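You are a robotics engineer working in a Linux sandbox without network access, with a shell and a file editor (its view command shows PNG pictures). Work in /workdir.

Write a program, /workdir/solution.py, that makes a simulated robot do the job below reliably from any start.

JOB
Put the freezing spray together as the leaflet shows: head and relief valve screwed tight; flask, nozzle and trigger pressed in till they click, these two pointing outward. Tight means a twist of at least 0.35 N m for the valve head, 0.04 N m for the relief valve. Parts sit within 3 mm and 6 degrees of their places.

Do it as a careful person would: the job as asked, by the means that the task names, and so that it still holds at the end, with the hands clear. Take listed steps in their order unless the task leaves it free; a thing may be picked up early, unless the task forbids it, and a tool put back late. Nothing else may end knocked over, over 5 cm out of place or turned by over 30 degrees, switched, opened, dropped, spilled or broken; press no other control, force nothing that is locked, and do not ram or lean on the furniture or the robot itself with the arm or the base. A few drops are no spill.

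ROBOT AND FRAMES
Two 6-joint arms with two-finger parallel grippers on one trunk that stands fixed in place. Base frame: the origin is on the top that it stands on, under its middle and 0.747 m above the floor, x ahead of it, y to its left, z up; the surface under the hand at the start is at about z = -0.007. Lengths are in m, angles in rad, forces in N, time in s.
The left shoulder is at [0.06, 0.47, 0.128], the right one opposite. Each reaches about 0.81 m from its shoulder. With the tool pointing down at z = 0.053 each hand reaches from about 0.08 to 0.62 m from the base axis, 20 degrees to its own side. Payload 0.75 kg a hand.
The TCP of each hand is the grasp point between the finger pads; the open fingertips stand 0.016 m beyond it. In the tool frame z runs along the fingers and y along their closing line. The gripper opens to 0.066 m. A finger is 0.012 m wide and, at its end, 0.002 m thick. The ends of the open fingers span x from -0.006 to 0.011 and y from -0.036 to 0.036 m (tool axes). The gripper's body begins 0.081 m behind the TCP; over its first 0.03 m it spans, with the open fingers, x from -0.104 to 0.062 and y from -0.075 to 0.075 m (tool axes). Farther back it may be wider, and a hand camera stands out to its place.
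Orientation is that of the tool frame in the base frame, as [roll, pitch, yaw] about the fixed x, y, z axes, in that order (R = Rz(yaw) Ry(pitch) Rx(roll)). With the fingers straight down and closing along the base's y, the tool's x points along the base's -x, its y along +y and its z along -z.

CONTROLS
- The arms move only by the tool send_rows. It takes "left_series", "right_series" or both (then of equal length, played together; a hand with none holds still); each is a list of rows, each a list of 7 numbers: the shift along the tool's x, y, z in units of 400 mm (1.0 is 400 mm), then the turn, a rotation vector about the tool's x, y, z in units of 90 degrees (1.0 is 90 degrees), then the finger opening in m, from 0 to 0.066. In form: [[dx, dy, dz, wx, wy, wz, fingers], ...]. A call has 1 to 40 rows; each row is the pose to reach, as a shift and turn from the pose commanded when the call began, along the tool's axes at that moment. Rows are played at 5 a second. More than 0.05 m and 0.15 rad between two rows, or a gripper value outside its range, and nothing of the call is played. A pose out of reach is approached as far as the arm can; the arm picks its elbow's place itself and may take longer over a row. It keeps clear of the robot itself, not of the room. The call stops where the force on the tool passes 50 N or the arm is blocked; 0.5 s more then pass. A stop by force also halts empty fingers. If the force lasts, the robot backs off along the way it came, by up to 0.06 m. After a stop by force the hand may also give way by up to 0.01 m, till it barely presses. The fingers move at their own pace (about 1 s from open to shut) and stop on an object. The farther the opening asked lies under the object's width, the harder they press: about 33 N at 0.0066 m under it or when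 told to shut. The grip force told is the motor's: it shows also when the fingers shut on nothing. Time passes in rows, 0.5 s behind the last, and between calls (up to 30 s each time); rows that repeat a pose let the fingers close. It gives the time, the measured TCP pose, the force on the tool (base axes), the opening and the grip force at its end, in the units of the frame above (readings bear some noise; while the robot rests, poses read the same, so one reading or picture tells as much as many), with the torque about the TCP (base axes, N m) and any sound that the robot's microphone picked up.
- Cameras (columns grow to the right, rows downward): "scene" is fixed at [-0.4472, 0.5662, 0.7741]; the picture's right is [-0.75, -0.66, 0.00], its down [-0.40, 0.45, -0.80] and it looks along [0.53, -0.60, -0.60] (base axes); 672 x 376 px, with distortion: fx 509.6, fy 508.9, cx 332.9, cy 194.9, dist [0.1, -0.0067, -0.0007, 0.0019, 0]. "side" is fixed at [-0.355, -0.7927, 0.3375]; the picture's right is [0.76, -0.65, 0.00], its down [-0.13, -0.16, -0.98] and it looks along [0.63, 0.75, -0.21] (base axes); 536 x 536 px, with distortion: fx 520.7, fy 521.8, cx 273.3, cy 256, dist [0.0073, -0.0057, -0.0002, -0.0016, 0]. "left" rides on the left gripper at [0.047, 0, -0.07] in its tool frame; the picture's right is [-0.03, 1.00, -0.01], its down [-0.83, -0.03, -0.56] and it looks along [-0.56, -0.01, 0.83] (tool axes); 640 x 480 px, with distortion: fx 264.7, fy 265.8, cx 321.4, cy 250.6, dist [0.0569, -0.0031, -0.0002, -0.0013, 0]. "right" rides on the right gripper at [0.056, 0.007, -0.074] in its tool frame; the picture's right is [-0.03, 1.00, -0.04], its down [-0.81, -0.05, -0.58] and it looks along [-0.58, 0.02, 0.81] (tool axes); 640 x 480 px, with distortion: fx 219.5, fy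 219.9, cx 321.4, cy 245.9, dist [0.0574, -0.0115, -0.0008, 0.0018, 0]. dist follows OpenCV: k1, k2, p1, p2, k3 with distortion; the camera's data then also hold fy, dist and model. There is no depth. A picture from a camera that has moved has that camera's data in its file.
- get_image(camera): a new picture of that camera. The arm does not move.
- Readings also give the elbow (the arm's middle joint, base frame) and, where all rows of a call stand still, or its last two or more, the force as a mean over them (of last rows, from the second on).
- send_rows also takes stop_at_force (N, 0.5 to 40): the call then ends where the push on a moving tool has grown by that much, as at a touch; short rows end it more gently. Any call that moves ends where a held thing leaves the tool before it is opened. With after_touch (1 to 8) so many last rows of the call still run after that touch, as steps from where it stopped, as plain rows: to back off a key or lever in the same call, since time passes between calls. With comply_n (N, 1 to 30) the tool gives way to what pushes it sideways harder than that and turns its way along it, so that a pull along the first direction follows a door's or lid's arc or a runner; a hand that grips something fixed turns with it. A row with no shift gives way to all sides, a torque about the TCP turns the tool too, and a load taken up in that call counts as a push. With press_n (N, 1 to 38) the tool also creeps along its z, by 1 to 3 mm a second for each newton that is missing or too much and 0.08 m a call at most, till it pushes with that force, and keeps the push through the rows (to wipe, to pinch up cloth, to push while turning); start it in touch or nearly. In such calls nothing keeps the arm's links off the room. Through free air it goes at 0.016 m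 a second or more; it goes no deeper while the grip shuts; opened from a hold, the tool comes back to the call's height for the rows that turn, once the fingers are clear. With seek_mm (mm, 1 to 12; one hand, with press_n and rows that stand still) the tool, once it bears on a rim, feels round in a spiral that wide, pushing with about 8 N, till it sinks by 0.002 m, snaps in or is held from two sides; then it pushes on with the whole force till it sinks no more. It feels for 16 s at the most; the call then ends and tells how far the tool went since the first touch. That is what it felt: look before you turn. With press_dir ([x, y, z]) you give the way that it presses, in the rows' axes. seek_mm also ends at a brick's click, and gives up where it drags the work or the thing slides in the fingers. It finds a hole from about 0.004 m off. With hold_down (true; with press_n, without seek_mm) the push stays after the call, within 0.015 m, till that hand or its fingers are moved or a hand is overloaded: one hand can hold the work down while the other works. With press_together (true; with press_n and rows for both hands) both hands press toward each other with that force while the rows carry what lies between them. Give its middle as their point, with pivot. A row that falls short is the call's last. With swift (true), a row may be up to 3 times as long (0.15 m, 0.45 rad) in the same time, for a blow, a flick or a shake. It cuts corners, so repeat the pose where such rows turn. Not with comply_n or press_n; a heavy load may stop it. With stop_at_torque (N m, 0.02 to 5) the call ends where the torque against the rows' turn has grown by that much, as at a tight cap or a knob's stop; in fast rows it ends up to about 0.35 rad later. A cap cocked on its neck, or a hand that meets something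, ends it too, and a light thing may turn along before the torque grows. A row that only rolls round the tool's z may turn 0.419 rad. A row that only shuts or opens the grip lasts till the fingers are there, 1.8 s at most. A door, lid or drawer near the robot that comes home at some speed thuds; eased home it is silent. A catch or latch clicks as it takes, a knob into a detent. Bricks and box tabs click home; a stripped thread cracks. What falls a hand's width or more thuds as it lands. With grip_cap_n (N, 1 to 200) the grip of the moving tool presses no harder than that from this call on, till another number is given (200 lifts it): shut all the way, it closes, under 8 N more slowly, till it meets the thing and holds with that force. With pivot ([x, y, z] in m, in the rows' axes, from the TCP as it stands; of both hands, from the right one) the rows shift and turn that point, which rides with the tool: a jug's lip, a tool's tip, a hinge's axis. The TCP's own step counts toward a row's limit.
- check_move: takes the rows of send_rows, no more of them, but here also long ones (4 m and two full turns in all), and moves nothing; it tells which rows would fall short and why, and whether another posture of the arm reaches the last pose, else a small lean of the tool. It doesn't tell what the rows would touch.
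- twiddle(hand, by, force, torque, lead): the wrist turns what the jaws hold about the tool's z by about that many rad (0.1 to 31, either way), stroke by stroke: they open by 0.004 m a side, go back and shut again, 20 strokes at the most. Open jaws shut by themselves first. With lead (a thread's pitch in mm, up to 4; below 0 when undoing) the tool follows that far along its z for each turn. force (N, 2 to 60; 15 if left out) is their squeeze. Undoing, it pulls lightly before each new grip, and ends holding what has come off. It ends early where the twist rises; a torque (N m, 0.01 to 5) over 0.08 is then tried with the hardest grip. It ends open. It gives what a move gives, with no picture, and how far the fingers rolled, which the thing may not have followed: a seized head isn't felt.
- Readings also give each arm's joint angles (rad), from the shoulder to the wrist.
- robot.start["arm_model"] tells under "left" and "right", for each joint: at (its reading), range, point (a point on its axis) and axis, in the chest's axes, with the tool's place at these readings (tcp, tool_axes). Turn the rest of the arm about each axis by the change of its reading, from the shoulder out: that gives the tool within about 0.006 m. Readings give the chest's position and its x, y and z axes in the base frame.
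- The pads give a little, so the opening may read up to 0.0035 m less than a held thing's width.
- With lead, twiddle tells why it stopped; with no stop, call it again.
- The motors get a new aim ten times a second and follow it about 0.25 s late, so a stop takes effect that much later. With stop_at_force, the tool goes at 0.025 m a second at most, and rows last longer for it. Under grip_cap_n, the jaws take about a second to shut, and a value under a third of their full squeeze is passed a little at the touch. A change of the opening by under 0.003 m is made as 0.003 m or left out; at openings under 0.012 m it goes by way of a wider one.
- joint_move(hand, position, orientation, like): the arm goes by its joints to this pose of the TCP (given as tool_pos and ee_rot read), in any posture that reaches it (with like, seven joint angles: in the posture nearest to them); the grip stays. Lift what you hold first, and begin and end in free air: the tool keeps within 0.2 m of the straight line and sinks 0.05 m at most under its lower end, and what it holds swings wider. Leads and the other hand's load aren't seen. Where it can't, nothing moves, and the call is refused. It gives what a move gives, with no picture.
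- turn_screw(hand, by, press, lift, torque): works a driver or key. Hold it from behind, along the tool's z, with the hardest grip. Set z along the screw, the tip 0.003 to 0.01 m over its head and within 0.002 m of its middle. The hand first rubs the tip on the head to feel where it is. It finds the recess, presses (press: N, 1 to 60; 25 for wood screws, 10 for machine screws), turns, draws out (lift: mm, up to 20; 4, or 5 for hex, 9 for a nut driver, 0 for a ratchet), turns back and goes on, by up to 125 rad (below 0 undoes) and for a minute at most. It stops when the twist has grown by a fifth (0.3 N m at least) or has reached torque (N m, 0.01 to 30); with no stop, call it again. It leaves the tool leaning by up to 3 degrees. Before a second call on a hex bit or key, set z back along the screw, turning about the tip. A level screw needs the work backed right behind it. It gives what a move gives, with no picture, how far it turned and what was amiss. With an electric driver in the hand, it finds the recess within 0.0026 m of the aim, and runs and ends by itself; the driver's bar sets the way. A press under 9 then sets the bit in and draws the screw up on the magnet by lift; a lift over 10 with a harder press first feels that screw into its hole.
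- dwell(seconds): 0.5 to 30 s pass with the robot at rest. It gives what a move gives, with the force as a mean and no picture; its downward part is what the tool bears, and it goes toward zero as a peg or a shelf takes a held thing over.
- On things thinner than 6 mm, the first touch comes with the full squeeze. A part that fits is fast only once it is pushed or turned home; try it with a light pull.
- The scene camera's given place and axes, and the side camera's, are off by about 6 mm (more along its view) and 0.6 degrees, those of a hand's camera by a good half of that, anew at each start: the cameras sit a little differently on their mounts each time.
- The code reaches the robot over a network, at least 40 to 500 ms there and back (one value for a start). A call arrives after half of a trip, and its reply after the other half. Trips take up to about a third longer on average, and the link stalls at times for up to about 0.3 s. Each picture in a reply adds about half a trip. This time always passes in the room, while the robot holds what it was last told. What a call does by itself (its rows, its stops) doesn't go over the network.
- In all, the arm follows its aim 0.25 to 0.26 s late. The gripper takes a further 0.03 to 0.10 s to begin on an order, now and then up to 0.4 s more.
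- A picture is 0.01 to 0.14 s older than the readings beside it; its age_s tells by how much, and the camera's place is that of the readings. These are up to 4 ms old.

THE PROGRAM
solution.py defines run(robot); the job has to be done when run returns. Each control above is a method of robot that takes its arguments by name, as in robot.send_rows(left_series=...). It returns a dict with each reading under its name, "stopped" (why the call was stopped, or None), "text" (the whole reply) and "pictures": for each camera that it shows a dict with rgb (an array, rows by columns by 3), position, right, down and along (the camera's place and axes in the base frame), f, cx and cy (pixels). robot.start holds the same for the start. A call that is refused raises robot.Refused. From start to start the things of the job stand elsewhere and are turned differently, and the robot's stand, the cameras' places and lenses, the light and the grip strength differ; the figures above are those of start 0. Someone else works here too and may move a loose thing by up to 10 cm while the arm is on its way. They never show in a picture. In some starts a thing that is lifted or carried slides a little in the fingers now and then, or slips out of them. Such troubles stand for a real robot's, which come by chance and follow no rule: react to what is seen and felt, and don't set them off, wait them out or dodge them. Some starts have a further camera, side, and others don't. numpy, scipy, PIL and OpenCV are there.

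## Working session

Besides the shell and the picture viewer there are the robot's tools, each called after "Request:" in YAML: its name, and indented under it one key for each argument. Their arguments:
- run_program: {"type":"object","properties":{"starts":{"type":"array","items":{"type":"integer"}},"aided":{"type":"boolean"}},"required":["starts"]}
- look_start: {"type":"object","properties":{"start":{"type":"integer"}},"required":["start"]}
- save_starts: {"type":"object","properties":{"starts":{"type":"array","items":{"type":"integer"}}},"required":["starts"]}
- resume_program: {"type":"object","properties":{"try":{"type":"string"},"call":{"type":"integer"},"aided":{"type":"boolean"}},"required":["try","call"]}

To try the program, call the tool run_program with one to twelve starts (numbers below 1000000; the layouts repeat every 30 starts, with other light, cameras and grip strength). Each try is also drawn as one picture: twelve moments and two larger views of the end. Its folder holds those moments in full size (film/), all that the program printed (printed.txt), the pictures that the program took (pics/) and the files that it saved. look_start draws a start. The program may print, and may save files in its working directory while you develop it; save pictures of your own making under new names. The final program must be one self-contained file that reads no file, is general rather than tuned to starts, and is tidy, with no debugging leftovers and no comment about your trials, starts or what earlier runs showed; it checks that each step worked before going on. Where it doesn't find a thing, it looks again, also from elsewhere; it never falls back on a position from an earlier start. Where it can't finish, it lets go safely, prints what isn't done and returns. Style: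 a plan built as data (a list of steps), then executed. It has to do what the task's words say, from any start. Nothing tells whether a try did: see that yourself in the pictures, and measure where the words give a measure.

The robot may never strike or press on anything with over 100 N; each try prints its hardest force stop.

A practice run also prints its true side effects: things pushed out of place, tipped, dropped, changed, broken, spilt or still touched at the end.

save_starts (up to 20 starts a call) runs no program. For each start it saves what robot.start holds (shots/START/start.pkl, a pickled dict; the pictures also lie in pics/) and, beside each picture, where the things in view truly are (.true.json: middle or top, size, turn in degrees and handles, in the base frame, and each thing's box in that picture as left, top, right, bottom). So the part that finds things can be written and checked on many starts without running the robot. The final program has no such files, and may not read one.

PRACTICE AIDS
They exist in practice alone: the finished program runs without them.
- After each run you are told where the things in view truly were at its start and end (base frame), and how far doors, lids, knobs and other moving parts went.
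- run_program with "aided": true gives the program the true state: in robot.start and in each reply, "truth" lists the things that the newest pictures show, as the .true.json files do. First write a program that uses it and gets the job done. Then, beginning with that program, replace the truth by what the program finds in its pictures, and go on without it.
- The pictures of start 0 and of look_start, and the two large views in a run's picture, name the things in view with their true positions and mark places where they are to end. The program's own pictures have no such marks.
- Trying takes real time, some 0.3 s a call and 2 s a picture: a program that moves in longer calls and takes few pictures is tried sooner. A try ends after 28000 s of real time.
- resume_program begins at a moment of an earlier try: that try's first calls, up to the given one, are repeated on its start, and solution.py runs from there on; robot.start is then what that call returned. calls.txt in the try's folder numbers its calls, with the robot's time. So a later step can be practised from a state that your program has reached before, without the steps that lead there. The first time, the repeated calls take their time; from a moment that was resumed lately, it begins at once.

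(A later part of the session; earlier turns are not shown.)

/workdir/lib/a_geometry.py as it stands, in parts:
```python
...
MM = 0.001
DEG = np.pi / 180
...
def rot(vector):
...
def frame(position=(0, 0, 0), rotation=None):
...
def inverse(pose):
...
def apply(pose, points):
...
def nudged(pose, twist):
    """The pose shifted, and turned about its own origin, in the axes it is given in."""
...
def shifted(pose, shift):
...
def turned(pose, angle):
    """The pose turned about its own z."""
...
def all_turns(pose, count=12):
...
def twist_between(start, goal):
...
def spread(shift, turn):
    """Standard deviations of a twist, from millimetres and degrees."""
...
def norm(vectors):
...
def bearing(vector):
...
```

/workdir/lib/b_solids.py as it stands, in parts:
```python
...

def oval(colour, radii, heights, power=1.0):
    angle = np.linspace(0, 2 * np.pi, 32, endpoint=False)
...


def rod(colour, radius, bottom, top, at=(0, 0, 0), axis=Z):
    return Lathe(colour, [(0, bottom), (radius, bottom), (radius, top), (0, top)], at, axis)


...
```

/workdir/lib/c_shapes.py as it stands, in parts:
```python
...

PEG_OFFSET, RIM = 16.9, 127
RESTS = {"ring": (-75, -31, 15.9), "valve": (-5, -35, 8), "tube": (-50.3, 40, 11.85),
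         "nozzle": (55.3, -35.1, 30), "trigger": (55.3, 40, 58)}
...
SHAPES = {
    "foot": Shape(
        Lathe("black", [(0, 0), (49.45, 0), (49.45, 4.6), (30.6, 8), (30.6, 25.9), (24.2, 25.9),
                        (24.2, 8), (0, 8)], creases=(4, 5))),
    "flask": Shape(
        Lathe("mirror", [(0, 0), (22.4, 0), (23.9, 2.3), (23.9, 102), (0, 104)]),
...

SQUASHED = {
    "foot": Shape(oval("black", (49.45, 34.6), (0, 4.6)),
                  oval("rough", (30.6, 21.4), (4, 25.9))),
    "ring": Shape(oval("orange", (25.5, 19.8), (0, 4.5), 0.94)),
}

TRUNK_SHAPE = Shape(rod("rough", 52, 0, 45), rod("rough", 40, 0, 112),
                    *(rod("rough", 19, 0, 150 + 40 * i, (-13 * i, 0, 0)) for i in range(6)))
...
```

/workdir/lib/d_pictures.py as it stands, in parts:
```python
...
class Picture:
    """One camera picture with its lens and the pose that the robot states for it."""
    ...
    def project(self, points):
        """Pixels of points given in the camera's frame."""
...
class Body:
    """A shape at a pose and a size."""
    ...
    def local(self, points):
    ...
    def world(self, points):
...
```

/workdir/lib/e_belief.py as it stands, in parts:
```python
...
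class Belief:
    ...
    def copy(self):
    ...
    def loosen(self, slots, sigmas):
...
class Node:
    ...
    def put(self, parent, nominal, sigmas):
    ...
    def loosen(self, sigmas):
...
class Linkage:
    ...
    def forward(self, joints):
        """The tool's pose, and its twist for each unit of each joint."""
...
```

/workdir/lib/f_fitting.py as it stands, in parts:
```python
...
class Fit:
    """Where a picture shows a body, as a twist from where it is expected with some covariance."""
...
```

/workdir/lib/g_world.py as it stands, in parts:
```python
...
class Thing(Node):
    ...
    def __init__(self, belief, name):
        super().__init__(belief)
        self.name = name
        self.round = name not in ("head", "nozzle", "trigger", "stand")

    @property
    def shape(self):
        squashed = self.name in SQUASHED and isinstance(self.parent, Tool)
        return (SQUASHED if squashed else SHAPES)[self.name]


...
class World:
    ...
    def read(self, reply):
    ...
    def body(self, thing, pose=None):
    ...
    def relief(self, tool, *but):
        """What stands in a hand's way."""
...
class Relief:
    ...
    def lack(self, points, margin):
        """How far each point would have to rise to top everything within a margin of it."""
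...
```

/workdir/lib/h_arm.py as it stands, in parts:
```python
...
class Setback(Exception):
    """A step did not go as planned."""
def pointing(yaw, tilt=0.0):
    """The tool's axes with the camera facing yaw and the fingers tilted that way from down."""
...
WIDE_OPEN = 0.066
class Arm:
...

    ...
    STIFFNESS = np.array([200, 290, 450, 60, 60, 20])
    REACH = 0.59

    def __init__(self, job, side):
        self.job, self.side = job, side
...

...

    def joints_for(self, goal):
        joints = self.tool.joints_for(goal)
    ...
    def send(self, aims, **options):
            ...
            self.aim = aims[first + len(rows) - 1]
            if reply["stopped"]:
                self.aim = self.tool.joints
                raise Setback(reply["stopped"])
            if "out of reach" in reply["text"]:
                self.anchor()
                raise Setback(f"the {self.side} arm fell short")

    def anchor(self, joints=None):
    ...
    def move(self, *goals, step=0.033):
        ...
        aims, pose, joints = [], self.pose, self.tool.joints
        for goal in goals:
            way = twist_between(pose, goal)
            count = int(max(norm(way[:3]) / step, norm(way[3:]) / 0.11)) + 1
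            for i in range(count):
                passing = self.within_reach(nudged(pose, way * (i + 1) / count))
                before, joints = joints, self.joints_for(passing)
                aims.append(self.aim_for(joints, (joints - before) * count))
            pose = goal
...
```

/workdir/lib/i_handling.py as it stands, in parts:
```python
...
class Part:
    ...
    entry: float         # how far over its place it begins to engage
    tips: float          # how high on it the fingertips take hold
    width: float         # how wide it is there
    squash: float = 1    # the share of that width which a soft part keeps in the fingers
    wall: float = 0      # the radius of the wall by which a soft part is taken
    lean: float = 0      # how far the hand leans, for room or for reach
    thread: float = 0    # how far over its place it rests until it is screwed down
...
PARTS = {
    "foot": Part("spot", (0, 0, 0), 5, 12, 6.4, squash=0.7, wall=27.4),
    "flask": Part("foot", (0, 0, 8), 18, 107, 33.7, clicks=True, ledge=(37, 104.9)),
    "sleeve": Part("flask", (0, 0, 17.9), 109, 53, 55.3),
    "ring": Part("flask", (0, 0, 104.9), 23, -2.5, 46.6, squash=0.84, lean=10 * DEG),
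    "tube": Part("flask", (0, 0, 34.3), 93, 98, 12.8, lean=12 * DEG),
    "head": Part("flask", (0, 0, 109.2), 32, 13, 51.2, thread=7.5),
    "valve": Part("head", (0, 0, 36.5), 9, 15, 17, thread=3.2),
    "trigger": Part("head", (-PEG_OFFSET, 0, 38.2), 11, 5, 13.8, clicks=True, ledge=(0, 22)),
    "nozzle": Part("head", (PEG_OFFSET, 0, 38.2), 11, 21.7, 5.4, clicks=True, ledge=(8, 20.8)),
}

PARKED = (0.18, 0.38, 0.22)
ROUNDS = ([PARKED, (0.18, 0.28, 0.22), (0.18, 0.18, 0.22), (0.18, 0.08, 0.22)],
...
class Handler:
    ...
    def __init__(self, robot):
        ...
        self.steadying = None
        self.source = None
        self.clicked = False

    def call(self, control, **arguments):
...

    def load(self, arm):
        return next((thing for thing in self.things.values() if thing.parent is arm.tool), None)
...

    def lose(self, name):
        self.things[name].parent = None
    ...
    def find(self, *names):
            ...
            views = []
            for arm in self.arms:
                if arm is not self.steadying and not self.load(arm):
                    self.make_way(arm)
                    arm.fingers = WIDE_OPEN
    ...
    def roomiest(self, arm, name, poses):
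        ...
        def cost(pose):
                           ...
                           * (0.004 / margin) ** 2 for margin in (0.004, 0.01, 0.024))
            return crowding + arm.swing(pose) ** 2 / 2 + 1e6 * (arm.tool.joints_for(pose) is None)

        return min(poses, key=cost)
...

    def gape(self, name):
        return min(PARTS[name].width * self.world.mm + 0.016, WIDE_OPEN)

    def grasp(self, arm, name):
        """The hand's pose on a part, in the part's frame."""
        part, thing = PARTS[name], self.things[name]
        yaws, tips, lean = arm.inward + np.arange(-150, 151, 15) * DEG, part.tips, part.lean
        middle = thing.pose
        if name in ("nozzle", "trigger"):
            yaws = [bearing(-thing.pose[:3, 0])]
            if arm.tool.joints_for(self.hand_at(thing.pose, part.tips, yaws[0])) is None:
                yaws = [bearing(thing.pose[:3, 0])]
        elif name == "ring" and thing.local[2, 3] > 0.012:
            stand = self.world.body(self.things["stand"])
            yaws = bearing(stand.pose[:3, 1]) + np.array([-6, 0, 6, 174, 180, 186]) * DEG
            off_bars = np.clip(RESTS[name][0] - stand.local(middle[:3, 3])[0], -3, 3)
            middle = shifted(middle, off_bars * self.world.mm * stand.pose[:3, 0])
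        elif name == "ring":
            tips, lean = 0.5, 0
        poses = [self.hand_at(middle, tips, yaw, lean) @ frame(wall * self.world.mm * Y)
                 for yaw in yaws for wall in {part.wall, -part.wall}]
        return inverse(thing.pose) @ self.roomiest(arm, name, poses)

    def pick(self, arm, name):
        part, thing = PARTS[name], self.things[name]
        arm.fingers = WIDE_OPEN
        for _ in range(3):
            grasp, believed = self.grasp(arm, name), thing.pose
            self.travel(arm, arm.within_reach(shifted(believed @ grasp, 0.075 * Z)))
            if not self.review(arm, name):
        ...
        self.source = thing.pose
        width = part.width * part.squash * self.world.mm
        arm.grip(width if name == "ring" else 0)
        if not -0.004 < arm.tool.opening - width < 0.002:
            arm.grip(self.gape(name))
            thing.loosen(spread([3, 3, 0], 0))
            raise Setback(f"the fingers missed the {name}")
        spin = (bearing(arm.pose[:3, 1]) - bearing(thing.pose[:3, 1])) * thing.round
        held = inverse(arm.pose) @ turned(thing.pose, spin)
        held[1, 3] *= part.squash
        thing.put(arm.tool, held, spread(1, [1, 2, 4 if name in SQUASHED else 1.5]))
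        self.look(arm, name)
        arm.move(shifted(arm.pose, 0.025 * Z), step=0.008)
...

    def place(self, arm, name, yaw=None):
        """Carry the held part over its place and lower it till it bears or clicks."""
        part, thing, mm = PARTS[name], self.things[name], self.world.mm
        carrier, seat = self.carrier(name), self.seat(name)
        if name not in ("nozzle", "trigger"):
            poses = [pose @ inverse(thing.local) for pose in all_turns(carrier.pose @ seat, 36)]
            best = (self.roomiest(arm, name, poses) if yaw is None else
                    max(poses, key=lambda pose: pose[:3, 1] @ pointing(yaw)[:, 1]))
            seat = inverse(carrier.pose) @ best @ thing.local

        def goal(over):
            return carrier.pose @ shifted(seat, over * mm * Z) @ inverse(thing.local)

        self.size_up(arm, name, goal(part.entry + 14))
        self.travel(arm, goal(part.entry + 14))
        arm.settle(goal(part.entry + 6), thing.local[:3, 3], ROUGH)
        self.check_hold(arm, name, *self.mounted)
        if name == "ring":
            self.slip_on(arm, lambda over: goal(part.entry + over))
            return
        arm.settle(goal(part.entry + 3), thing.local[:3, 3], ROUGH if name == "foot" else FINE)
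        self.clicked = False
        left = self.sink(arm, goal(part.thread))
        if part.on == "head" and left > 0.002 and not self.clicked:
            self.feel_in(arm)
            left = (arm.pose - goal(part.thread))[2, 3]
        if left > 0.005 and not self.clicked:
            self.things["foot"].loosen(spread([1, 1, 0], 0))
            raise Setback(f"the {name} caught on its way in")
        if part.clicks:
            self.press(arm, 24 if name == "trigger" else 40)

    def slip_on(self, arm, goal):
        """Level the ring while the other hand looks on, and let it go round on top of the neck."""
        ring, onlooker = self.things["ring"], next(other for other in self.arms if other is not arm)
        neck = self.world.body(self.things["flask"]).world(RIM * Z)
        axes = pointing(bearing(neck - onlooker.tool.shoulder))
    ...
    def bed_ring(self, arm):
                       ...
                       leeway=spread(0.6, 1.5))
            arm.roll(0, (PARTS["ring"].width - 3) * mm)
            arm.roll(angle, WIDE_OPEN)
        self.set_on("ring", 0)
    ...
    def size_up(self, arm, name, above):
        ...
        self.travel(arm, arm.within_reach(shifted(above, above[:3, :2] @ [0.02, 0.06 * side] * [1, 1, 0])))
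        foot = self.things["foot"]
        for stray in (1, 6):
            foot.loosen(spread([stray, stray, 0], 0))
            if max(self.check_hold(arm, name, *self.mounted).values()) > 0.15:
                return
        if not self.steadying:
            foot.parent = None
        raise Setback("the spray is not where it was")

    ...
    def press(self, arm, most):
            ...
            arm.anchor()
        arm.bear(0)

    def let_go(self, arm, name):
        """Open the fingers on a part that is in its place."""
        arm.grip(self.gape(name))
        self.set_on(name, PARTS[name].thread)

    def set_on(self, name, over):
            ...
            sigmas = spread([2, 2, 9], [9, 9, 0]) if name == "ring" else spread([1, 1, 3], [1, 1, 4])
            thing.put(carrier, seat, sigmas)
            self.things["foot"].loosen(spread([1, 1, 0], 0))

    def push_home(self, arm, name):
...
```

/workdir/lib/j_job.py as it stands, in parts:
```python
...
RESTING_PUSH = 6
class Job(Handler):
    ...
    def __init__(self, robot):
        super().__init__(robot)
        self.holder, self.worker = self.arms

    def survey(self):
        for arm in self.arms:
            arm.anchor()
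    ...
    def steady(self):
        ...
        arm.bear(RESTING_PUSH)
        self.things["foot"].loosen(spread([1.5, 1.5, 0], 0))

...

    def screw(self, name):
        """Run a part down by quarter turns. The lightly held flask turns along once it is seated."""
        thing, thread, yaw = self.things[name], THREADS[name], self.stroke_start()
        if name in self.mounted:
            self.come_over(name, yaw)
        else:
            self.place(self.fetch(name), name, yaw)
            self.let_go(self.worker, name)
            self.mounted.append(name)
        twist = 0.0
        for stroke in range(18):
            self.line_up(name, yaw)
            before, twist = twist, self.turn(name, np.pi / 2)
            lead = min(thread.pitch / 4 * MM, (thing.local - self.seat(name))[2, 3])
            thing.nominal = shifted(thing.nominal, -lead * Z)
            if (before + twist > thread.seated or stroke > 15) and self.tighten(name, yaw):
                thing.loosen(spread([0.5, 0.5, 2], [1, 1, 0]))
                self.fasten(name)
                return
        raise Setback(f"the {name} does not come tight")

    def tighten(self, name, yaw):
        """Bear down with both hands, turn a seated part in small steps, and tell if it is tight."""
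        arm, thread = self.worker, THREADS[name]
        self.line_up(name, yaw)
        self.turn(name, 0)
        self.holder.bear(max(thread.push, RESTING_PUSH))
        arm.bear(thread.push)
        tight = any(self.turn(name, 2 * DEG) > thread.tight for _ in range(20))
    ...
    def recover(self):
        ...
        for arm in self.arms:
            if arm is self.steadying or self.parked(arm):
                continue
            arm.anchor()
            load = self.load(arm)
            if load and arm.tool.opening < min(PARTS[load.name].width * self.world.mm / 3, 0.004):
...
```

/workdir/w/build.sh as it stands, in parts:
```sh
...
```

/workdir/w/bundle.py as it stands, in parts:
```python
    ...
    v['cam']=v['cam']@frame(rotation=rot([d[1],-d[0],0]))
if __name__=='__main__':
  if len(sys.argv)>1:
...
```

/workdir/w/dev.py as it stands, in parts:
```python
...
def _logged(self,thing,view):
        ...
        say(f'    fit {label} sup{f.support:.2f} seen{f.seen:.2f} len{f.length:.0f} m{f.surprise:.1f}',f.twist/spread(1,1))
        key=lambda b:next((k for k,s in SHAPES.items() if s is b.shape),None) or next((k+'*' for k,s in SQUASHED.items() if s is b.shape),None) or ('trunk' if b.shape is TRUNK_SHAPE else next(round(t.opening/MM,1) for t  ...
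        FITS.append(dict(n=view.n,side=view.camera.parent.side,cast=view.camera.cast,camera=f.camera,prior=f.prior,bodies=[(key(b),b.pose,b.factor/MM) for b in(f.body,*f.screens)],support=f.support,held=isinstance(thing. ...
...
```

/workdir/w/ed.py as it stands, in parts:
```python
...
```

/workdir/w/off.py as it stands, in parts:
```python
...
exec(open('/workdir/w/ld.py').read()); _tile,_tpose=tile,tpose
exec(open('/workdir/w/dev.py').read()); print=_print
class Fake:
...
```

Request:
run_program:
  starts: [26]

```text
start 26: the program ran to its end; ended at 13 s after 208 calls; force stops 0; side effects: none; picture: runs/049_start26/film.png
truly, at the start (base frame, m): spray foot middle [0.223, 0.113, 0.007], turned -77.0 degrees; insulating sleeve middle [0.194, 0.393, 0.03], turned -119.0 degrees; seal ring middle [0.269, -0.007, 0.011]; dip tube middle [0.322, -0.079, 0.055], turned -35.0 degrees; spray flask middle [0.257, 0.214, 0.055], turned -91.0 degrees; valve head middle [0.067, 0.283, 0.018], turned -30.0 degrees; relief valve middle [0.256, -0.061, 0.017], turned 7.0 degrees; spray nozzle middle [0.201, -0.148, 0.041], turned 84.0 degrees; spray trigger middle [0.279, -0.174, 0.036], turned 63.0 degrees; spray parts stand middle [0.267, -0.087, 0.044], turned -111.0 degrees; leaflet middle [0.477, 0.082, 0.12], turned -92.0 degrees
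truly, at the end (base frame, m): spray foot middle [0.223, 0.113, 0.007], turned -77.0 degrees; insulating sleeve middle [0.194, 0.393, 0.03], turned -119.0 degrees; seal ring middle [0.269, -0.007, 0.011]; dip tube middle [0.322, -0.079, 0.055], turned -35.0 degrees; spray flask middle [0.257, 0.214, 0.055], turned -91.0 degrees; valve head middle [0.067, 0.283, 0.018], turned -30.0 degrees; relief valve middle [0.256, -0.061, 0.017], turned 7.0 degrees; spray nozzle middle [0.201, -0.148, 0.041], turned 84.0 degrees; spray trigger middle [0.279, -0.174, 0.036], turned 63.0 degrees; spray parts stand middle [0.267, -0.087, 0.044], turned -111.0 degrees; leaflet middle [0.477, 0.082, 0.12], turned -92.0 degrees
['stopped', 'text', 'every row is in reach', 'pictures'] every row is in reach
['stopped', 'text', 'left hand would fall short', 'pictures'] left hand would fall short: row 2 (row 2: the arm would meet the robot's body; short by 0.018 m and 0.0 rad; no clear posture reaches the last pose from here; it does with the tool turned by [0.454, 0.262, 0.0] rad about the base axes)
['stopped', 'text', 'left hand would fall short', 'pictures'] left hand would fall short: row 2 (row 2: the arm would meet the robot's body; short by 0.025 m and 0.0 rad; no clear posture reaches the last pose from here)
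['stopped', 'text', 'left hand would fall short', 'pictures'] left hand would fall short: row 2 (row 2: the arm would meet the robot's body; short by 0.016 m and 0.0 rad; no clear posture reaches the last pose from here; it does with the tool turned by [-0.07, 0.244, 0.0] rad about the base axes)
['stopped', 'text', 'left hand would fall short', 'pictures'] left hand would fall short: row 1, 2 (row 1: joint 6 at its end (1 is at the shoulder); short by 0.007 m and 0.82 rad; no clear posture reaches the last pose from here; it does with the tool turned by [-0.07, 0.244, 0.0] rad about the base axes)
-30 0.155 0.066 0 ...BBBBBB......BBBBBxxx
-30 0.135 0.066 0 .BBBBBBBBBB..BBBBBBBxxx
-80 0.135 0.066 0 .BBBBBBBBB...BBBBBBBBB.
-30 0.14 0.022 0 BBBBBBBBBBB.BBBBBBBBxxx
-80 0.14 0.022 0 BBBBBBBBBBB.BBBBBBBBBBB
-30 0.17 0.022 0 ..BBBBBBB.....BBBBBBxxx
-30 0.2 0.022 0 ....................xxx
-30 0.14 0.022 15 .BBBBBBBBBBBBBBBBBBBxxx
-30 0.14 0.022 -15 BBBBBBBBBB...BBBBBBxxxx
209 calls, 23 s, cpu 0 s
```

```bash
cd /workdir && cat > w/tru.py <<'E'
import json,glob,numpy as np
def truth(s):
    T={}
    for f in glob.glob(f'/workdir/shots/{s}/pics/*.true.json'):
        d=json.load(open(f)); d=d if isinstance(d,list) else d.get('things',d)
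        for t in d: T[t['name']]=t
    return T
E
python - <<'E'
exec(open('/workdir/w/tru.py').read())
for s in range(30):
    T=truth(s)
    for n,off in (('spray nozzle',-28.5),('spray trigger',15.5)):
        if n not in T: print(s,'no',n); continue
        t=T[n]; b=np.radians(t['yaw']); u=np.array([np.cos(b),np.sin(b)]); p=np.array(t['centre'][:2])*1000+off*.97*u-[60,470*np.sign(t['centre'][1])]
        d=min(np.hypot(*(p+a*np.array([-u[1],u[0]]))) for a in np.linspace(-55,55,9))
        if d<175: print(s,n,f'r {np.hypot(*p):.0f} rail {d:.0f}')
E
```

```text
8 spray nozzle r 167 rail 166
8 spray trigger r 187 rail 168
10 spray trigger r 211 rail 160
11 spray nozzle r 127 rail 100
13 spray nozzle r 208 rail 169
```

```bash
cd /workdir && export OMP_NUM_THREADS=1; cat w/ld.py | head -40; python - <<'E'
exec(open('/workdir/w/ld.py').read())
tl=[]
for run,n in (('043_start28',596),('043_start22',699)):
    L,_,_=load('/workdir/runs/'+run); F=[f for f in pickle.load(open(f'/workdir/runs/{run}/fits.pkl','rb')) if f['n']==n and f['bodies'][0][0]=='stand'][0]
    d=list(L[n]['pictures'].values())[-1]; im=cv2.imread(d['file']); P=Picture({**d,'rgb':im[...,::-1]}); _,pose,k=F['bodies'][0]; b=Fit(P,F['camera'],Body(SHAPES['stand'],pose,k),(),F['prior']).body
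    for name in ('trigger','valve' if n==596 else 'nozzle'):
        c=np.array(RESTS[name],float); pr=lambda p:P.project(apply(inverse(F['camera']),b.world(p))); o=pr(c+4*Z); s=12
        t=cv2.warpAffine(im,np.array([[s,0,150-s*o[0]],[0,s,200-s*o[1]]]),(300,400),flags=cv2.INTER_CUBIC); t=cv2.normalize(t,None,0,255,cv2.NORM_MINMAX)
        for r,z,col in((6,0,(0,0,255)),(3,8,(0,255,0)),(0,12,(255,0,0))):
            for a in np.arange(0,6.28,.5): cv2.circle(t,tuple(((pr(c+[r*np.cos(a),r*np.sin(a),z])-o)*s+[150,200]).astype(int).tolist()),1,col,-1)
        tl.append(t[::-1,::-1].copy())
sheet(tl,4)
E
```

```text
import glob,pickle,sys,os,time
PIXEL_SHIFT=float(os.environ.get('PS',0))
for _f in sorted(glob.glob('/workdir/lib/*.py')): exec(compile(open(_f).read(),_f,'exec'))
np.set_printoptions(precision=2,suppress=True,linewidth=200)
def tool(r,h): return frame(r[h+'_tool_pos'],Rotation.from_euler('xyz',r[h+'_ee_rot']).as_matrix())
def canvas(pic,s=2): return cv2.resize((255*(pic.rgb[...,::-1]/255)**.7).astype(np.uint8),None,fx=s,fy=s,interpolation=cv2.INTER_CUBIC)
def dots(im,px,col=(0,255,255),s=2):
    for u in px: cv2.circle(im,tuple(int(v) for v in np.round(((u+.5)*s-.5)*8)),5,col,-1,cv2.LINE_AA,3)
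NAMES=dict(foot='spray foot',flask='spray flask',sleeve='insulating sleeve',ring='seal ring',tube='dip tube',head='valve head',valve='relief valve',nozzle='spray nozzle',trigger='spray trigger',stand='spray parts stand')
def tpose(T,n,k):
    t=T[NAMES[n]]; R=rot(Z*(t.get('yaw',0)+(180 if n=='trigger' else 0))*DEG)
    z=t['foot_top_z'][0] if 'foot_top_z' in t else t['top_z']-.0045*k
    return frame(np.r_[t['centre'][:2],z+(.05*k if n=='trigger' else 0)]+R@X*k*dict(nozzle=-.0285,trigger=-.0155).get(n,0),R)
def tile(fit,label='',S=240):
    o=fit.outline()
    if o is None: return np.zeros((S,S,3),np.uint8)
    lo,hi=o.pixels.min(0),o.pixels.max(0); c=(lo+hi)/2; s=S*.8/(hi-lo).max()
    im=cv2.warpAffine((255*(fit.picture.rgb[...,::-1].clip(0,255)/255)**.8).astype(np.uint8),np.array([[s,0,S/2-s*c[0]],[0,s,S/2-s*c[1]]]),(S,S),flags=cv2.INTER_CUBIC)
    for u in o.pixels: cv2.circle(im,tuple(int(v) for v in ((u-c)*s+S/2)*8),6,(255,255,0),-1,cv2.LINE_AA,3)
    im=im[::-1,::-1].copy(); cv2.putText(im,f'{label} {fit.support:.2f} s{fit.seen:.1f}',(2,12),0,.42,(0,0,0),3); cv2.putText(im,f'{label} {fit.support:.2f} s{fit.seen:.1f}',(2,12),0,.42,(0,255,255),1); return im
def sheet(tl,cols=8,out='/workdir/w/a.png'):
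    tl=list(tl)
    while len(tl)%cols: tl.append(0*tl[0])
    cv2.imwrite(out,np.vstack([np.hstack(tl[i:i+cols]) for i in range(0,len(tl),cols)]))
def load(d):
    """log with pictures, truth, scale"""
    L=pickle.load(open(d+'/log.pkl','rb')); T={}; F={c:sorted(glob.glob(f'{d}/pics/*_{c}.png'),key=lambda f:int(os.path.basename(f).split('_')[0])) for c in('left','right','scene','side')}
    if len(F['left']+F['right'])>sum(c in('left','right') for r in L for c in r.get('pictures',{})): print('picture count differs')
    for i,r in enumerate(L):
        for t in r.get('truth',[]): T.setdefault(t['name'],t)
        for c,p in r.get('pictures',{}).items():
            if p['rgb'] is None: p['file']=F[c].pop(0) if F[c] else None
    return L,T,(T['spray parts stand']['size'][0]/.22 if T else None)
def pic(p): return p if p['rgb'] is not None else {**p,'rgb':cv2.imread(p['file'])[...,::-1]}
def views_of(w,L,first=1,last=None):
    out=[]; rep=L[0]
    for i,r in enumerate(L[:last]):
        if 'time' in r: rep=r; continue
        for h,c in r['pictures'].items():
            if h in w.tools and i>=first: v=View(w.cameras[h],rep,pic(c)); v.n=i; v.tool=w.tools[h]; out.append(v)
```

View /workdir/w/a.png

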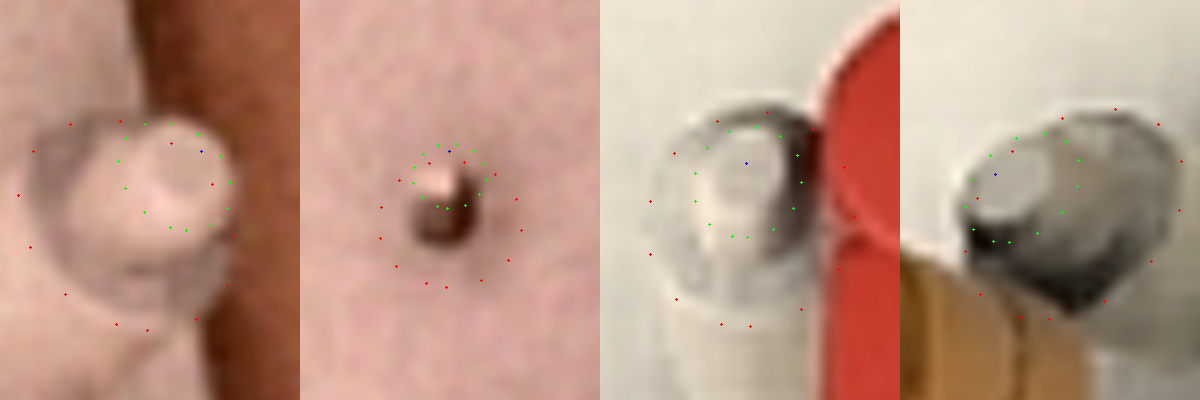

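```bash
cd /workdir && mkdir -p old/v043 && cp lib/*.py w/dev.py old/v043/ && python - <<'E'
exec(open('/workdir/w/ed.py').read())
import re
s=open('lib/b_solids.py').read(); i=s.index('def oval('); j=s.index('def rod('); open('lib/b_solids.py','w').write(s[:i]+s[j:])
s=open('lib/c_shapes.py').read(); i=s.index('SQUASHED = {'); j=s.index('TRUNK_SHAPE ='); open('lib/c_shapes.py','w').write(s[:i]+s[j:])
ed('lib/c_shapes.py','"ring": (-75, -31, 15.9)','"ring": (-74.7, -31, 15.9)')
ed('lib/g_world.py','''        self.name = name
        self.round = name not in ("head", "nozzle", "trigger", "stand")

    @property
    def shape(self):
        squashed = self.name in SQUASHED and isinstance(self.parent, Tool)
        return (SQUASHED if squashed else SHAPES)[self.name]
''','''        self.name, self.shape = name, SHAPES[name]
        self.round = name not in ("head", "nozzle", "trigger", "stand")
''')
ed('lib/h_arm.py','''            if reply["stopped"]:
                self.aim = self.tool.joints
                raise Setback(reply["stopped"])
            if "out of reach" in reply["text"]:
                self.anchor()
                raise Setback(f"the {self.side} arm fell short")
''','''            if reply["stopped"] or "out of reach" in reply["text"]:
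                self.job.anchor()
            if reply["stopped"]:
                raise Setback(reply["stopped"])
''','''        for goal in goals:
            way''','''        for goal in map(self.within_reach, goals):
            way''','''                passing = self.within_reach(nudged(pose, way * (i + 1) / count))
                before, joints = joints, self.joints_for(passing)
''','''                before, joints = joints, self.joints_for(nudged(pose, way * (i + 1) / count))
''','''    def joints_for(self, goal):''','''    def strain(self, pose):
        """How ill a pose suits the arm: swung round, leaning, stretched or close to the shoulder."""
        joints = self.tool.joints_for(pose)
        if joints is None:
            return np.inf
        rail = apply(self.tool.linkage.forward(joints)[0], self.RAIL) - self.tool.shoulder
        short = max(0.146 - norm(rail[:, :2], axis=1).min(), norm(self.within_reach(pose) - pose))
        return self.swing(pose) ** 2 / 2 + norm(pose[:2, 2] / 0.25) ** 2 + (short / 0.002) ** 2

    def joints_for(self, goal):''','''    REACH = 0.59
''','''    REACH = 0.59
    RAIL = np.linspace([0, -55, -100], [0, 55, -100], 7) * MM
''')
H='lib/i_handling.py'
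ed(H,'''    width: float         # how wide it is there
    squash: float = 1    # the share of that width which a soft part keeps in the fingers
    wall: float = 0      # the radius of the wall by which a soft part is taken
''','''    width: float         # how far they are open then
    spread: float = 0    # how far they try to spread, inside a soft part that is to stay round
''','5, 12, 6.4, squash=0.7, wall=27.4)','5, 13, 32.5, spread=40)',
'23, -2.5, 46.6, squash=0.84, lean=10 * DEG)','24, -1.5, 33.5, spread=33.5)',
'11, 21.7, 5.4,','11, 23.5, 5.4,',
'PARKED = (0.18','FEELERS = [(0, 0), (0, 0), (1.3, 0), (-1.3, 0), (0, 1.3), (0, -1.3)]\nPARKED = (0.18',
'''    def load(self, arm):''','''    def anchor(self):
        """A stop makes both arms forget their aims."""
        for arm in self.arms:
            arm.anchor()

    def load(self, arm):''',
'''            return crowding + arm.swing(pose) ** 2 / 2 + 1e6 * (arm.tool.joints_for(pose) is None)
''','''            tried = sum(norm(twist_between(pose, miss) / spread(12, 25)) < 1 for miss in self.misses)
            return crowding + arm.strain(pose) + 3 * tried
''','''        self.source = None
''','''        self.source = None
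        self.misses = []
''','''    def lose(self, name):''','''    def unsettle(self, shift=1.0):
        """The spray may have slid, and its soft foot gives under the holding hand."""
        sag = 1.5 if self.steadying else 0
        self.things["foot"].loosen(spread([shift, shift, sag], [sag / 5, sag / 5, 0]))

    def lose(self, name):''')
meth(H,'gape','''
    def gape(self, name):
        part = PARTS[name]
        return min(part.width * self.world.mm + (-0.011 if part.spread else 0.016), WIDE_OPEN)
''')
meth(H,'grasp','''
    def grasp(self, arm, name):
        """The hand's pose on a part, in the part's frame."""
        part, thing, mm = PARTS[name], self.things[name], self.world.mm
        stand, middle, tips = self.world.body(self.things["stand"]), thing.pose, part.tips
        off_rest = stand.local(middle[:3, 3]) - RESTS.get(name, 0)
        yaws = arm.inward + np.arange(-150, 151, 15) * DEG
        leans = [part.lean] if part.lean else [0, -10 * DEG, -20 * DEG]
        if name in ("nozzle", "trigger"):
            yaws, leans = [bearing(-middle[:3, 0])], [0]
            if arm.tool.joints_for(self.hand_at(middle, tips, yaws[0])) is None:
                yaws = [bearing(middle[:3, 0])]
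            if norm(off_rest[:2]) > 4:
                tips = max(tips, PIN + 2.5)
        elif name == "ring" and thing.local[2, 3] > 0.012:
            yaws, leans = bearing(stand.pose[:3, 0]) + np.array([0, np.pi]), [-13 * DEG, 13 * DEG]
            middle = shifted(middle, -np.clip(off_rest[0], -6, 6) * mm * stand.pose[:3, 0])
        elif name == "ring":
            tips, leans = 0, [0]
        poses = [self.hand_at(middle, tips, yaw, lean) for yaw in yaws for lean in leans]
        if name == "nozzle":
            barrel = middle @ frame(32.4 * mm * Z)
            poses += [barrel @ frame(0 * Z, rot(roll * DEG * X)) @ inverse(barrel)
                      @ self.hand_at(middle, 28, yaws[0]) for roll in (-30, -20, 20, 30)]
        return inverse(thing.pose) @ self.roomiest(arm, name, poses)
''')
ed('lib/c_shapes.py','PEG_OFFSET, RIM = 16.9, 127','PEG_OFFSET, PIN, RIM = 16.9, 9.5, 127')
ed(H,'''        width = part.width * part.squash * self.world.mm
        arm.grip(width if name == "ring" else 0)
        if not -0.004 < arm.tool.opening - width < 0.002:
            arm.grip(self.gape(name))
            thing.loosen(spread([3, 3, 0], 0))
''','''        there = (arm.pose - thing.pose @ grasp)[2, 3] < 0.005
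        if there:
            arm.grip(part.spread * self.world.mm)
        if not there or abs(arm.tool.opening - part.width * self.world.mm) > 0.004:
            arm.grip(self.gape(name))
            self.misses.append(thing.pose @ grasp)
            thing.loosen(spread([3, 3, 0], [0, 0, 0 if thing.round else 6]))
''','''        spin = (bearing(arm.pose[:3, 1]) - bearing(thing.pose[:3, 1])) * thing.round
        held = inverse(arm.pose) @ turned(thing.pose, spin)
        held[1, 3] *= part.squash
        thing.put(arm.tool, held, spread(1, [1, 2, 4 if name in SQUASHED else 1.5]))
''','''        thing.put(arm.tool, inverse(arm.pose) @ thing.pose, spread(1, [1, 2, 1.5]))
''')
meth(H,'place','''
    def place(self, arm, name, yaw=None):
        """Carry the held part over its place and lower it till it bears or clicks."""
        part, thing, mm = PARTS[name], self.things[name], self.world.mm
        carrier, seat = self.carrier(name), self.seat(name)
        if name not in ("nozzle", "trigger"):
            poses = [pose @ inverse(thing.local) for pose in all_turns(carrier.pose @ seat, 36)]
            best = (self.roomiest(arm, name, poses) if yaw is None else
                    max(poses, key=lambda pose: pose[:3, 1] @ pointing(yaw)[:, 1]))
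            seat = inverse(carrier.pose) @ best @ thing.local

        def goal(over, aside=(0, 0)):
            pose = carrier.pose @ shifted(seat, over * mm * Z) @ inverse(thing.local)
            return shifted(pose, pose[:3, :2] @ aside * MM * [1, 1, 0])

        self.size_up(arm, name, goal(part.entry + 14))
        self.travel(arm, goal(part.entry + 14))
        arm.settle(goal(part.entry + 6), thing.local[:3, 3], ROUGH)
        self.check_hold(arm, name, *self.mounted)
        if name == "ring":
            arm.settle(goal(part.entry), thing.local[:3, 3], spread([0.6, 0.6, 1], 1.5))
            return
        self.clicked, height = False, part.entry
        for aside in FEELERS:
            arm.settle(goal(height + 3, aside), thing.local[:3, 3], ROUGH if name == "foot" else FINE)
            height = part.thread + self.sink(arm, goal(part.thread, aside)) / mm
            if self.clicked or height < part.bears:
                break
            arm.creep(shifted(arm.pose, 0.004 * Z))
            self.unsettle()
            self.check_hold(arm, name, *self.mounted)
        else:
            raise Setback(f"the {name} caught on its way in")
        if part.clicks:
            self.press(arm, 24 if name == "trigger" else 40)
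''')
meth(H,'slip_on',''); meth(H,'feel_in','')
ed(H,'''    tips: float          # how''','''    bears: float         # if it stops higher over its place than this, it has caught on an edge
    tips: float          # how''','5, 13, 32.5','5, 8, 13, 32.5','18, 107,','18, 5, 107,','109, 53,','109, 5, 53,','24, -1.5,','24, 5, -1.5,','93, 98,','93, 4, 98,','32, 13, 51.2','32, 12, 13, 51.2','9, 15, 17,','9, 5.7, 15, 17,','11, 5, 13.8','11, 7, 5, 13.8','11, 23.5,','11, 7, 23.5,',
'''        foot = self.things["foot"]
        for stray in (1, 6):
            foot.loosen(spread([stray, stray, 0], 0))
''','''        for stray in (1, 6):
            self.unsettle(stray)
''','''            foot.parent = None
        raise Setback("the spray is''','''            self.things["foot"].parent = None
        raise Setback("the spray is''','''            thing.put(carrier, seat, sigmas)
            self.things["foot"].loosen(spread([1, 1, 0], 0))
''','''            thing.put(carrier, seat, sigmas)
            self.unsettle()
''','''            arm.roll(0, (PARTS["ring"].width - 3) * mm)
''','''            for opening in (50, 45):
                arm.roll(0, opening * mm)
''')
J='lib/j_job.py'
s=open(J).read(); s=s.replace('self.things["foot"].loosen(spread([1.5, 1.5, 0], 0))','self.unsettle(1.5)').replace('self.things["foot"].loosen(spread([1, 1, 0], 0))','self.unsettle()'); open(J,'w').write(s)
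ed(J,'''        for arm in self.arms:
            arm.anchor()
            back =''','''        self.anchor()
        for arm in self.arms:
            back =''','''            arm.bear(0)
            arm.grip(WIDE_OPEN)
            back = arm.pose @ frame(-0.07 * Z)
            arm.move(back, step=0.015)
            arm.move(shifted(back @ frame(-0.04 * Z), 0.13 * Z))
''','''            arm.roll(0, WIDE_OPEN)
            for back in (0, 0.005, 0.02, 0.045, 0.08):
                arm.settle(shifted(self.level_hand(back), -0.005 * Z), leeway=ROUGH)
            arm.move(shifted(self.level_hand(0.11), 0.13 * Z))
''','''            if arm is self.steadying or self.parked(arm):
                continue
            arm.anchor()
''','''            if arm is self.steadying and not arm.fingers:
                arm.bear(RESTING_PUSH)
            if arm is self.steadying or self.parked(arm):
                continue
''')
ed('w/dev.py',"or next((k+'*' for k,s in SQUASHED.items() if s is b.shape),None) ","")
E
grep -n "def size_up" -A16 lib/i_handling.py; w/lg.sh 043_start22 140 146 120 | sed -E 's/ F \[.*//'
```

```text
338:    def size_up(self, arm, name, above):
339-        """Stop beside the way down, where the held part does not hide the spray, and look."""
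340-        if not self.mounted:
341-            return
342-        side = np.sign(above[:3, 1] @ (arm.pose - above)[:3, 3])
343-        self.travel(arm, arm.within_reach(shifted(above, above[:3, :2] @ [0.02, 0.06 * side] * [1, 1, 0])))
344-        for stray in (1, 6):
345-            self.unsettle(stray)
346-            if max(self.check_hold(arm, name, *self.mounted).values()) > 0.15:
347-                return
348-        if not self.steadying:
349-            self.things["foot"].parent = None
350-        raise Setback("the spray is not where it was")
351-
352-    def sink(self, arm, goal):
353-        """Lower the hand in short steps till it bears on something; tell how far it is from the goal."""
354-        top = height = (arm.pose - goal)[2, 3]
 140 t224.4 {left: 6} [122.5 -4.8 205.8]
== 3 mount sleeve call 140 real 360 k 0.975
 141 t226.5 {left: 6} [ 80.3 -17. 205.5]
 fit 142l sleeve sup0.96 seen1.00 len1457 m1.7 [-0.1 0.5 0.2 0.5 0.2 -0. ]
 fit 143l sleeve sup0.96 seen1.00 len1457 m0.8 [ 0. 0.2 0.1 0.2 -0. -0. ]
true sleeve[ 23.9 -39.1 120.5]y126t1
## Setback (slide the sleeve over the flask): the spray is not where it was
== None recover call 143 real 365 k 0.975
 144 t229.1 joint_movel {} [ 79.9 -17. 205.7]
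 145 t230.5 {left: 3} [ 79.5 -16.2 207.8]
 146 t232.5 {left: 6} [ 79.6 -13.8 214.7]
search foot 1 False [121.9 -4.2 0.1] 0 <foot [0.119, -0.006, 0.006] y-77.0 t0 z[-0.007, 0.018]>
== 3 mount sleeve call 147 real 371 k 0.975
```

```bash
cd /workdir && python - <<'E'
exec(open('/workdir/w/ed.py').read())
H='lib/i_handling.py'; J='lib/j_job.py'
meth(H,'size_up','''
    def size_up(self, arm, name, above):
        """Stop beside the way down, where the held part does not hide the spray, and look."""
        if not self.mounted:
            return
        side = np.sign(above[:3, 1] @ [1, 0.7 * arm.sign, 0])
        for aside in ([0.02, 0.06 * side], [0.06, 0.04 * side]):
            self.travel(arm, arm.within_reach(shifted(above, above[:3, :2] @ aside * [1, 1, 0])))
            for stray in (1, 6):
                self.unsettle(stray)
                if max(self.check_hold(arm, name, *self.mounted).values()) > 0.15:
                    return
        if not self.steadying:
            self.things["foot"].parent = None
        raise Setback("the spray is not where it was")
''')
meth(J,'screw','''
    def screw(self, name):
        """Run a part down by quarter turns, more warily toward the end, and tighten it."""
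        thing, thread, yaw = self.things[name], THREADS[name], self.stroke_start()
        first = 9 * (name in self.mounted and name in self.begun)
        self.begun.add(name)
        if name in self.mounted:
            self.come_over(name, yaw)
        else:
            self.place(self.fetch(name), name, yaw)
            self.let_go(self.worker, name)
            self.mounted.append(name)
        twists = [0.0]
        for stroke in range(first, first + 19):
            self.line_up(name, yaw)
            parts = 1 if stroke < 9 else 3
            for _ in range(parts):
                twists.append(self.turn(name, np.pi / 2 / parts))
                if sum(twists[-2:]) > thread.seated:
                    break
            lead = min(thread.pitch / 4 * MM, (thing.local - self.seat(name))[2, 3])
            thing.nominal = shifted(thing.nominal, -lead * Z)
            if (sum(twists[-2:]) > thread.seated or stroke > 15) and self.tighten(name, yaw):
                thing.loosen(spread([0.5, 0.5, 2], [1, 1, 0]))
                self.fasten(name)
                return
        raise Setback(f"the {name} does not come tight")
''')
ed(J,'''        first = 9 * (name in self.mounted and name in self.begun)
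        self.begun.add(name)
''','','''        for stroke in range(first, first + 19):
''','''        for stroke in range(19):
''','''            parts = 1 if stroke < 9 else 3
''','''            self.strokes[name] += 1
            parts = 1 if self.strokes[name] < 10 else 3
''','''        self.holder, self.worker = self.arms

''','''        self.holder, self.worker = self.arms
        self.strokes = dict.fromkeys(THREADS, 0)

''')
E
cat > w/x1.py <<'E'

def run(robot):
    execute(Job(robot),PLAN[:9])
E
w/build.sh w/x1.py; python -m pyflakes solution.py 2>/dev/null | head; grep -n "SQUASHED\|squash\|\.wall" lib/*.py w/dev.py
```

```text
2026 solution.py
```

Request:
run_program:
  starts: [20,26]
  aided: true

```text
start 20: the program ran to its end; ended at 66 s after 22 calls; force stops 0; side effects: none; picture: runs/050_start20/film.png
truly, at the start (base frame, m): spray foot middle [0.151, 0.09, 0.009], turned -74.0 degrees; insulating sleeve middle [0.256, 0.244, 0.033], turned -58.0 degrees; seal ring middle [0.054, -0.108, 0.014]; dip tube middle [0.126, -0.127, 0.059], turned 130.0 degrees; spray flask middle [0.157, 0.282, 0.058], turned -93.0 degrees; valve head middle [0.032, 0.334, 0.02], turned -54.0 degrees; relief valve middle [0.047, -0.191, 0.019], turned -69.0 degrees; spray nozzle middle [0.058, -0.258, 0.043], turned -88.0 degrees; spray trigger middle [0.131, -0.254, 0.039], turned 90.0 degrees; leaflet middle [0.364, -0.048, 0.138], turned -89.0 degrees; drying beads tub middle [0.557, -0.581, 0.042], turned -92.0 degrees; spray parts stand middle [0.089, -0.177, 0.047], turned -88.0 degrees
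truly, at the end (base frame, m): spray foot middle [0.151, 0.09, 0.009], turned -74.0 degrees; insulating sleeve middle [0.256, 0.244, 0.033], turned -58.0 degrees; seal ring middle [0.054, -0.108, 0.014]; dip tube middle [0.126, -0.127, 0.059], turned 130.0 degrees; spray flask middle [0.157, 0.282, 0.058], turned -93.0 degrees; valve head middle [0.032, 0.334, 0.02], turned -54.0 degrees; relief valve middle [0.047, -0.191, 0.019], turned -69.0 degrees; spray nozzle middle [0.058, -0.258, 0.043], turned -88.0 degrees; spray trigger middle [0.131, -0.254, 0.039], turned 90.0 degrees; spray parts stand middle [0.089, -0.177, 0.047], turned -88.0 degrees; leaflet middle [0.364, -0.048, 0.138], turned -89.0 degrees
CRASH hort = max(0.146 - norm(rail[:, :2], axis=1).min(), norm(self.within_reach(pose) - pose))
                        ~~~~^^^^^^^^^^^^^^^^^^^^^
TypeError: norm() got an unexpected keyword argument 'axis'

23 calls, 94 s, cpu 46 s

start 26: the program ran to its end; ended at 63 s after 22 calls; force stops 0; side effects: none; picture: runs/050_start26/film.png
truly, at the start (base frame, m): spray foot middle [0.223, 0.113, 0.007], turned -77.0 degrees; insulating sleeve middle [0.194, 0.393, 0.03], turned -119.0 degrees; seal ring middle [0.269, -0.007, 0.011]; dip tube middle [0.322, -0.079, 0.055], turned -35.0 degrees; spray flask middle [0.257, 0.214, 0.055], turned -91.0 degrees; valve head middle [0.067, 0.283, 0.018], turned -30.0 degrees; relief valve middle [0.256, -0.061, 0.017], turned 7.0 degrees; spray nozzle middle [0.201, -0.148, 0.041], turned 84.0 degrees; spray trigger middle [0.279, -0.174, 0.036], turned 63.0 degrees; spray parts stand middle [0.267, -0.087, 0.044], turned -111.0 degrees; leaflet middle [0.477, 0.082, 0.12], turned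 -92.0 degrees
truly, at the end (base frame, m): spray foot middle [0.223, 0.113, 0.007], turned -77.0 degrees; insulating sleeve middle [0.194, 0.393, 0.03], turned -119.0 degrees; seal ring middle [0.269, -0.007, 0.011]; dip tube middle [0.322, -0.079, 0.055], turned -35.0 degrees; spray flask middle [0.257, 0.214, 0.055], turned -91.0 degrees; valve head middle [0.067, 0.283, 0.018], turned -30.0 degrees; relief valve middle [0.256, -0.061, 0.017], turned 7.0 degrees; spray nozzle middle [0.201, -0.148, 0.041], turned 84.0 degrees; spray trigger middle [0.279, -0.174, 0.036], turned 63.0 degrees; spray parts stand middle [0.267, -0.087, 0.044], turned -111.0 degrees; leaflet middle [0.477, 0.082, 0.12], turned -92.0 degrees
CRASH hort = max(0.146 - norm(rail[:, :2], axis=1).min(), norm(self.within_reach(pose) - pose))
                        ~~~~^^^^^^^^^^^^^^^^^^^^^
TypeError: norm() got an unexpected keyword argument 'axis'

23 calls, 83 s, cpu 38 s
```

```bash
cd /workdir && export OMP_NUM_THREADS=1 OPENBLAS_NUM_THREADS=1; grep -n "^def norm" -A3 lib/a_geometry.py; python - <<'E'
exec(open('/workdir/w/ed.py').read())
ed('lib/h_arm.py','''        short = max(0.146 - norm(rail[:, :2], axis=1).min(), norm(self.within_reach(pose) - pose))
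''','''        short = max(0.146 - norm(rail[:, :2]).min(), norm((self.within_reach(pose) - pose)[:3, 3]))
''')
E
cat > w/plan30.py <<'E'
exec(open('/workdir/w/off.py').read()); exec(open('/workdir/w/tru.py').read())
def setup(s):
    f=Fake(); f.start=pickle.load(open(f'/workdir/shots/{s}/start.pkl','rb')); j=Job(f); T=truth(s); w=j.world
    if not all(n in T for n in NAMES.values()): return None
    k=T['spray parts stand']['size'][0]/.22; w.belief.mean[w.size[0]]=np.log(k/.97); w.table.nominal=frame(T['spray parts stand']['foot_top_z'][0]*Z)
    for n,t in j.things.items(): t.put(w.table,inverse(w.table.pose)@_tpose(T,n,k),spread(1,1))
    side=j.things['stand'].pose[1,3]-j.things['flask'].pose[1,3]; j.holder,j.worker=sorted(j.arms,key=lambda a:a.sign*side)
    return j
if __name__=='__main__':
  for s in map(int,sys.argv[1:]):
    j=setup(s); o=[]
    if not j: print(s,'-'); continue
    for n in PARTS:
        arm=j.worker if n in RESTS else j.holder; t=j.things[n]; t0=time.time(); p=t.pose@j.grasp(arm,n); R=j.world.relief(arm.tool,t)
        hand=apply(p,arm.tool.body(opening=j.gape(n)).shape.points*MM); lack=R.lack(hand[hand[:,2]>p[2,3]],0.002).max()
        if arm.strain(p)>1.2 or lack>-.002 or n=='ring': o.append(f"{n} s{arm.swing(p)/DEG:.0f} l{-p[2,0]/DEG:.0f} r{p[2,1]/DEG:.0f} c{arm.strain(p):.1f}"+(f' HIT{lack*1000:.0f}' if lack>-.002 else ''))
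        t.parent=None
    print(s,*o,sep=' | ')
E
(python w/plan30.py $(seq 0 14) > /tmp/a.txt 2>&1 &  python w/plan30.py $(seq 15 29) > /tmp/b.txt 2>&1; wait); cat /tmp/a.txt /tmp/b.txt
```

```text
75:def norm(vectors):
76-    return np.sqrt(np.sum(np.square(vectors), axis=-1))
77-
78-
0 | ring s-10 l-13 r0 c0.8 HIT0
1 | ring s-8 l-13 r0 c0.8 HIT-1
2 | ring s-9 l13 r0 c0.8 HIT8
3 | ring s20 l-13 r0 c0.9 HIT-1
4 | ring s-5 l-13 r0 c0.8 HIT-0
5 | ring s4 l-13 r0 c0.8
6 | ring s12 l-13 r0 c0.8
7 | ring s2 l-13 r0 c0.8 | valve s105 l-10 r0 c2.2
8 | ring s0 l-13 r0 c0.8
9 | ring s4 l-13 r0 c0.8
10 | ring s119 l13 r0 c3.0 HIT-1
11 | ring s10 l13 r0 c0.8 HIT7 | nozzle s145 l0 r29 c66.8
12 | ring s-154 l13 r0 c4.4
13 | ring s150 l13 r0 c4.2 | nozzle s44 l-0 r20 c2.2
14 | ring s-22 l-13 r0 c0.9 HIT-1
15 | ring s-16 l-13 r0 c0.8
16 | ring s-15 l-13 r0 c0.8 | valve s75 l-10 r0 c1.3
17 | ring s0 l-13 r0 c0.8 HIT4
18 | ring s1 l13 r0 c0.8 HIT13
19 | ring s15 l-13 r0 c0.8
20 | ring s2 l13 r0 c0.8 HIT7
21 | ring s32 l-13 r0 c1.0
22 | ring s142 l13 r0 c3.9 HIT-1
23 | ring s-1 l-13 r0 c0.8 | nozzle s-100 l-0 r0 c1.5
24 | foot s90 l-0 r0 c1.2 | ring s13 l-13 r0 c0.8
25 | ring s-3 l-13 r0 c0.8 HIT-1
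26 | ring s-21 l13 r0 c0.9 HIT9 | valve s90 l-0 r0 c1.2 | nozzle s174 l-0 r0 c4.6
27 -
28 | ring s-5 l-13 r0 c0.8
29 | foot s105 l-10 r0 c2.2 | ring s4 l-13 r0 c0.8 HIT-0
```

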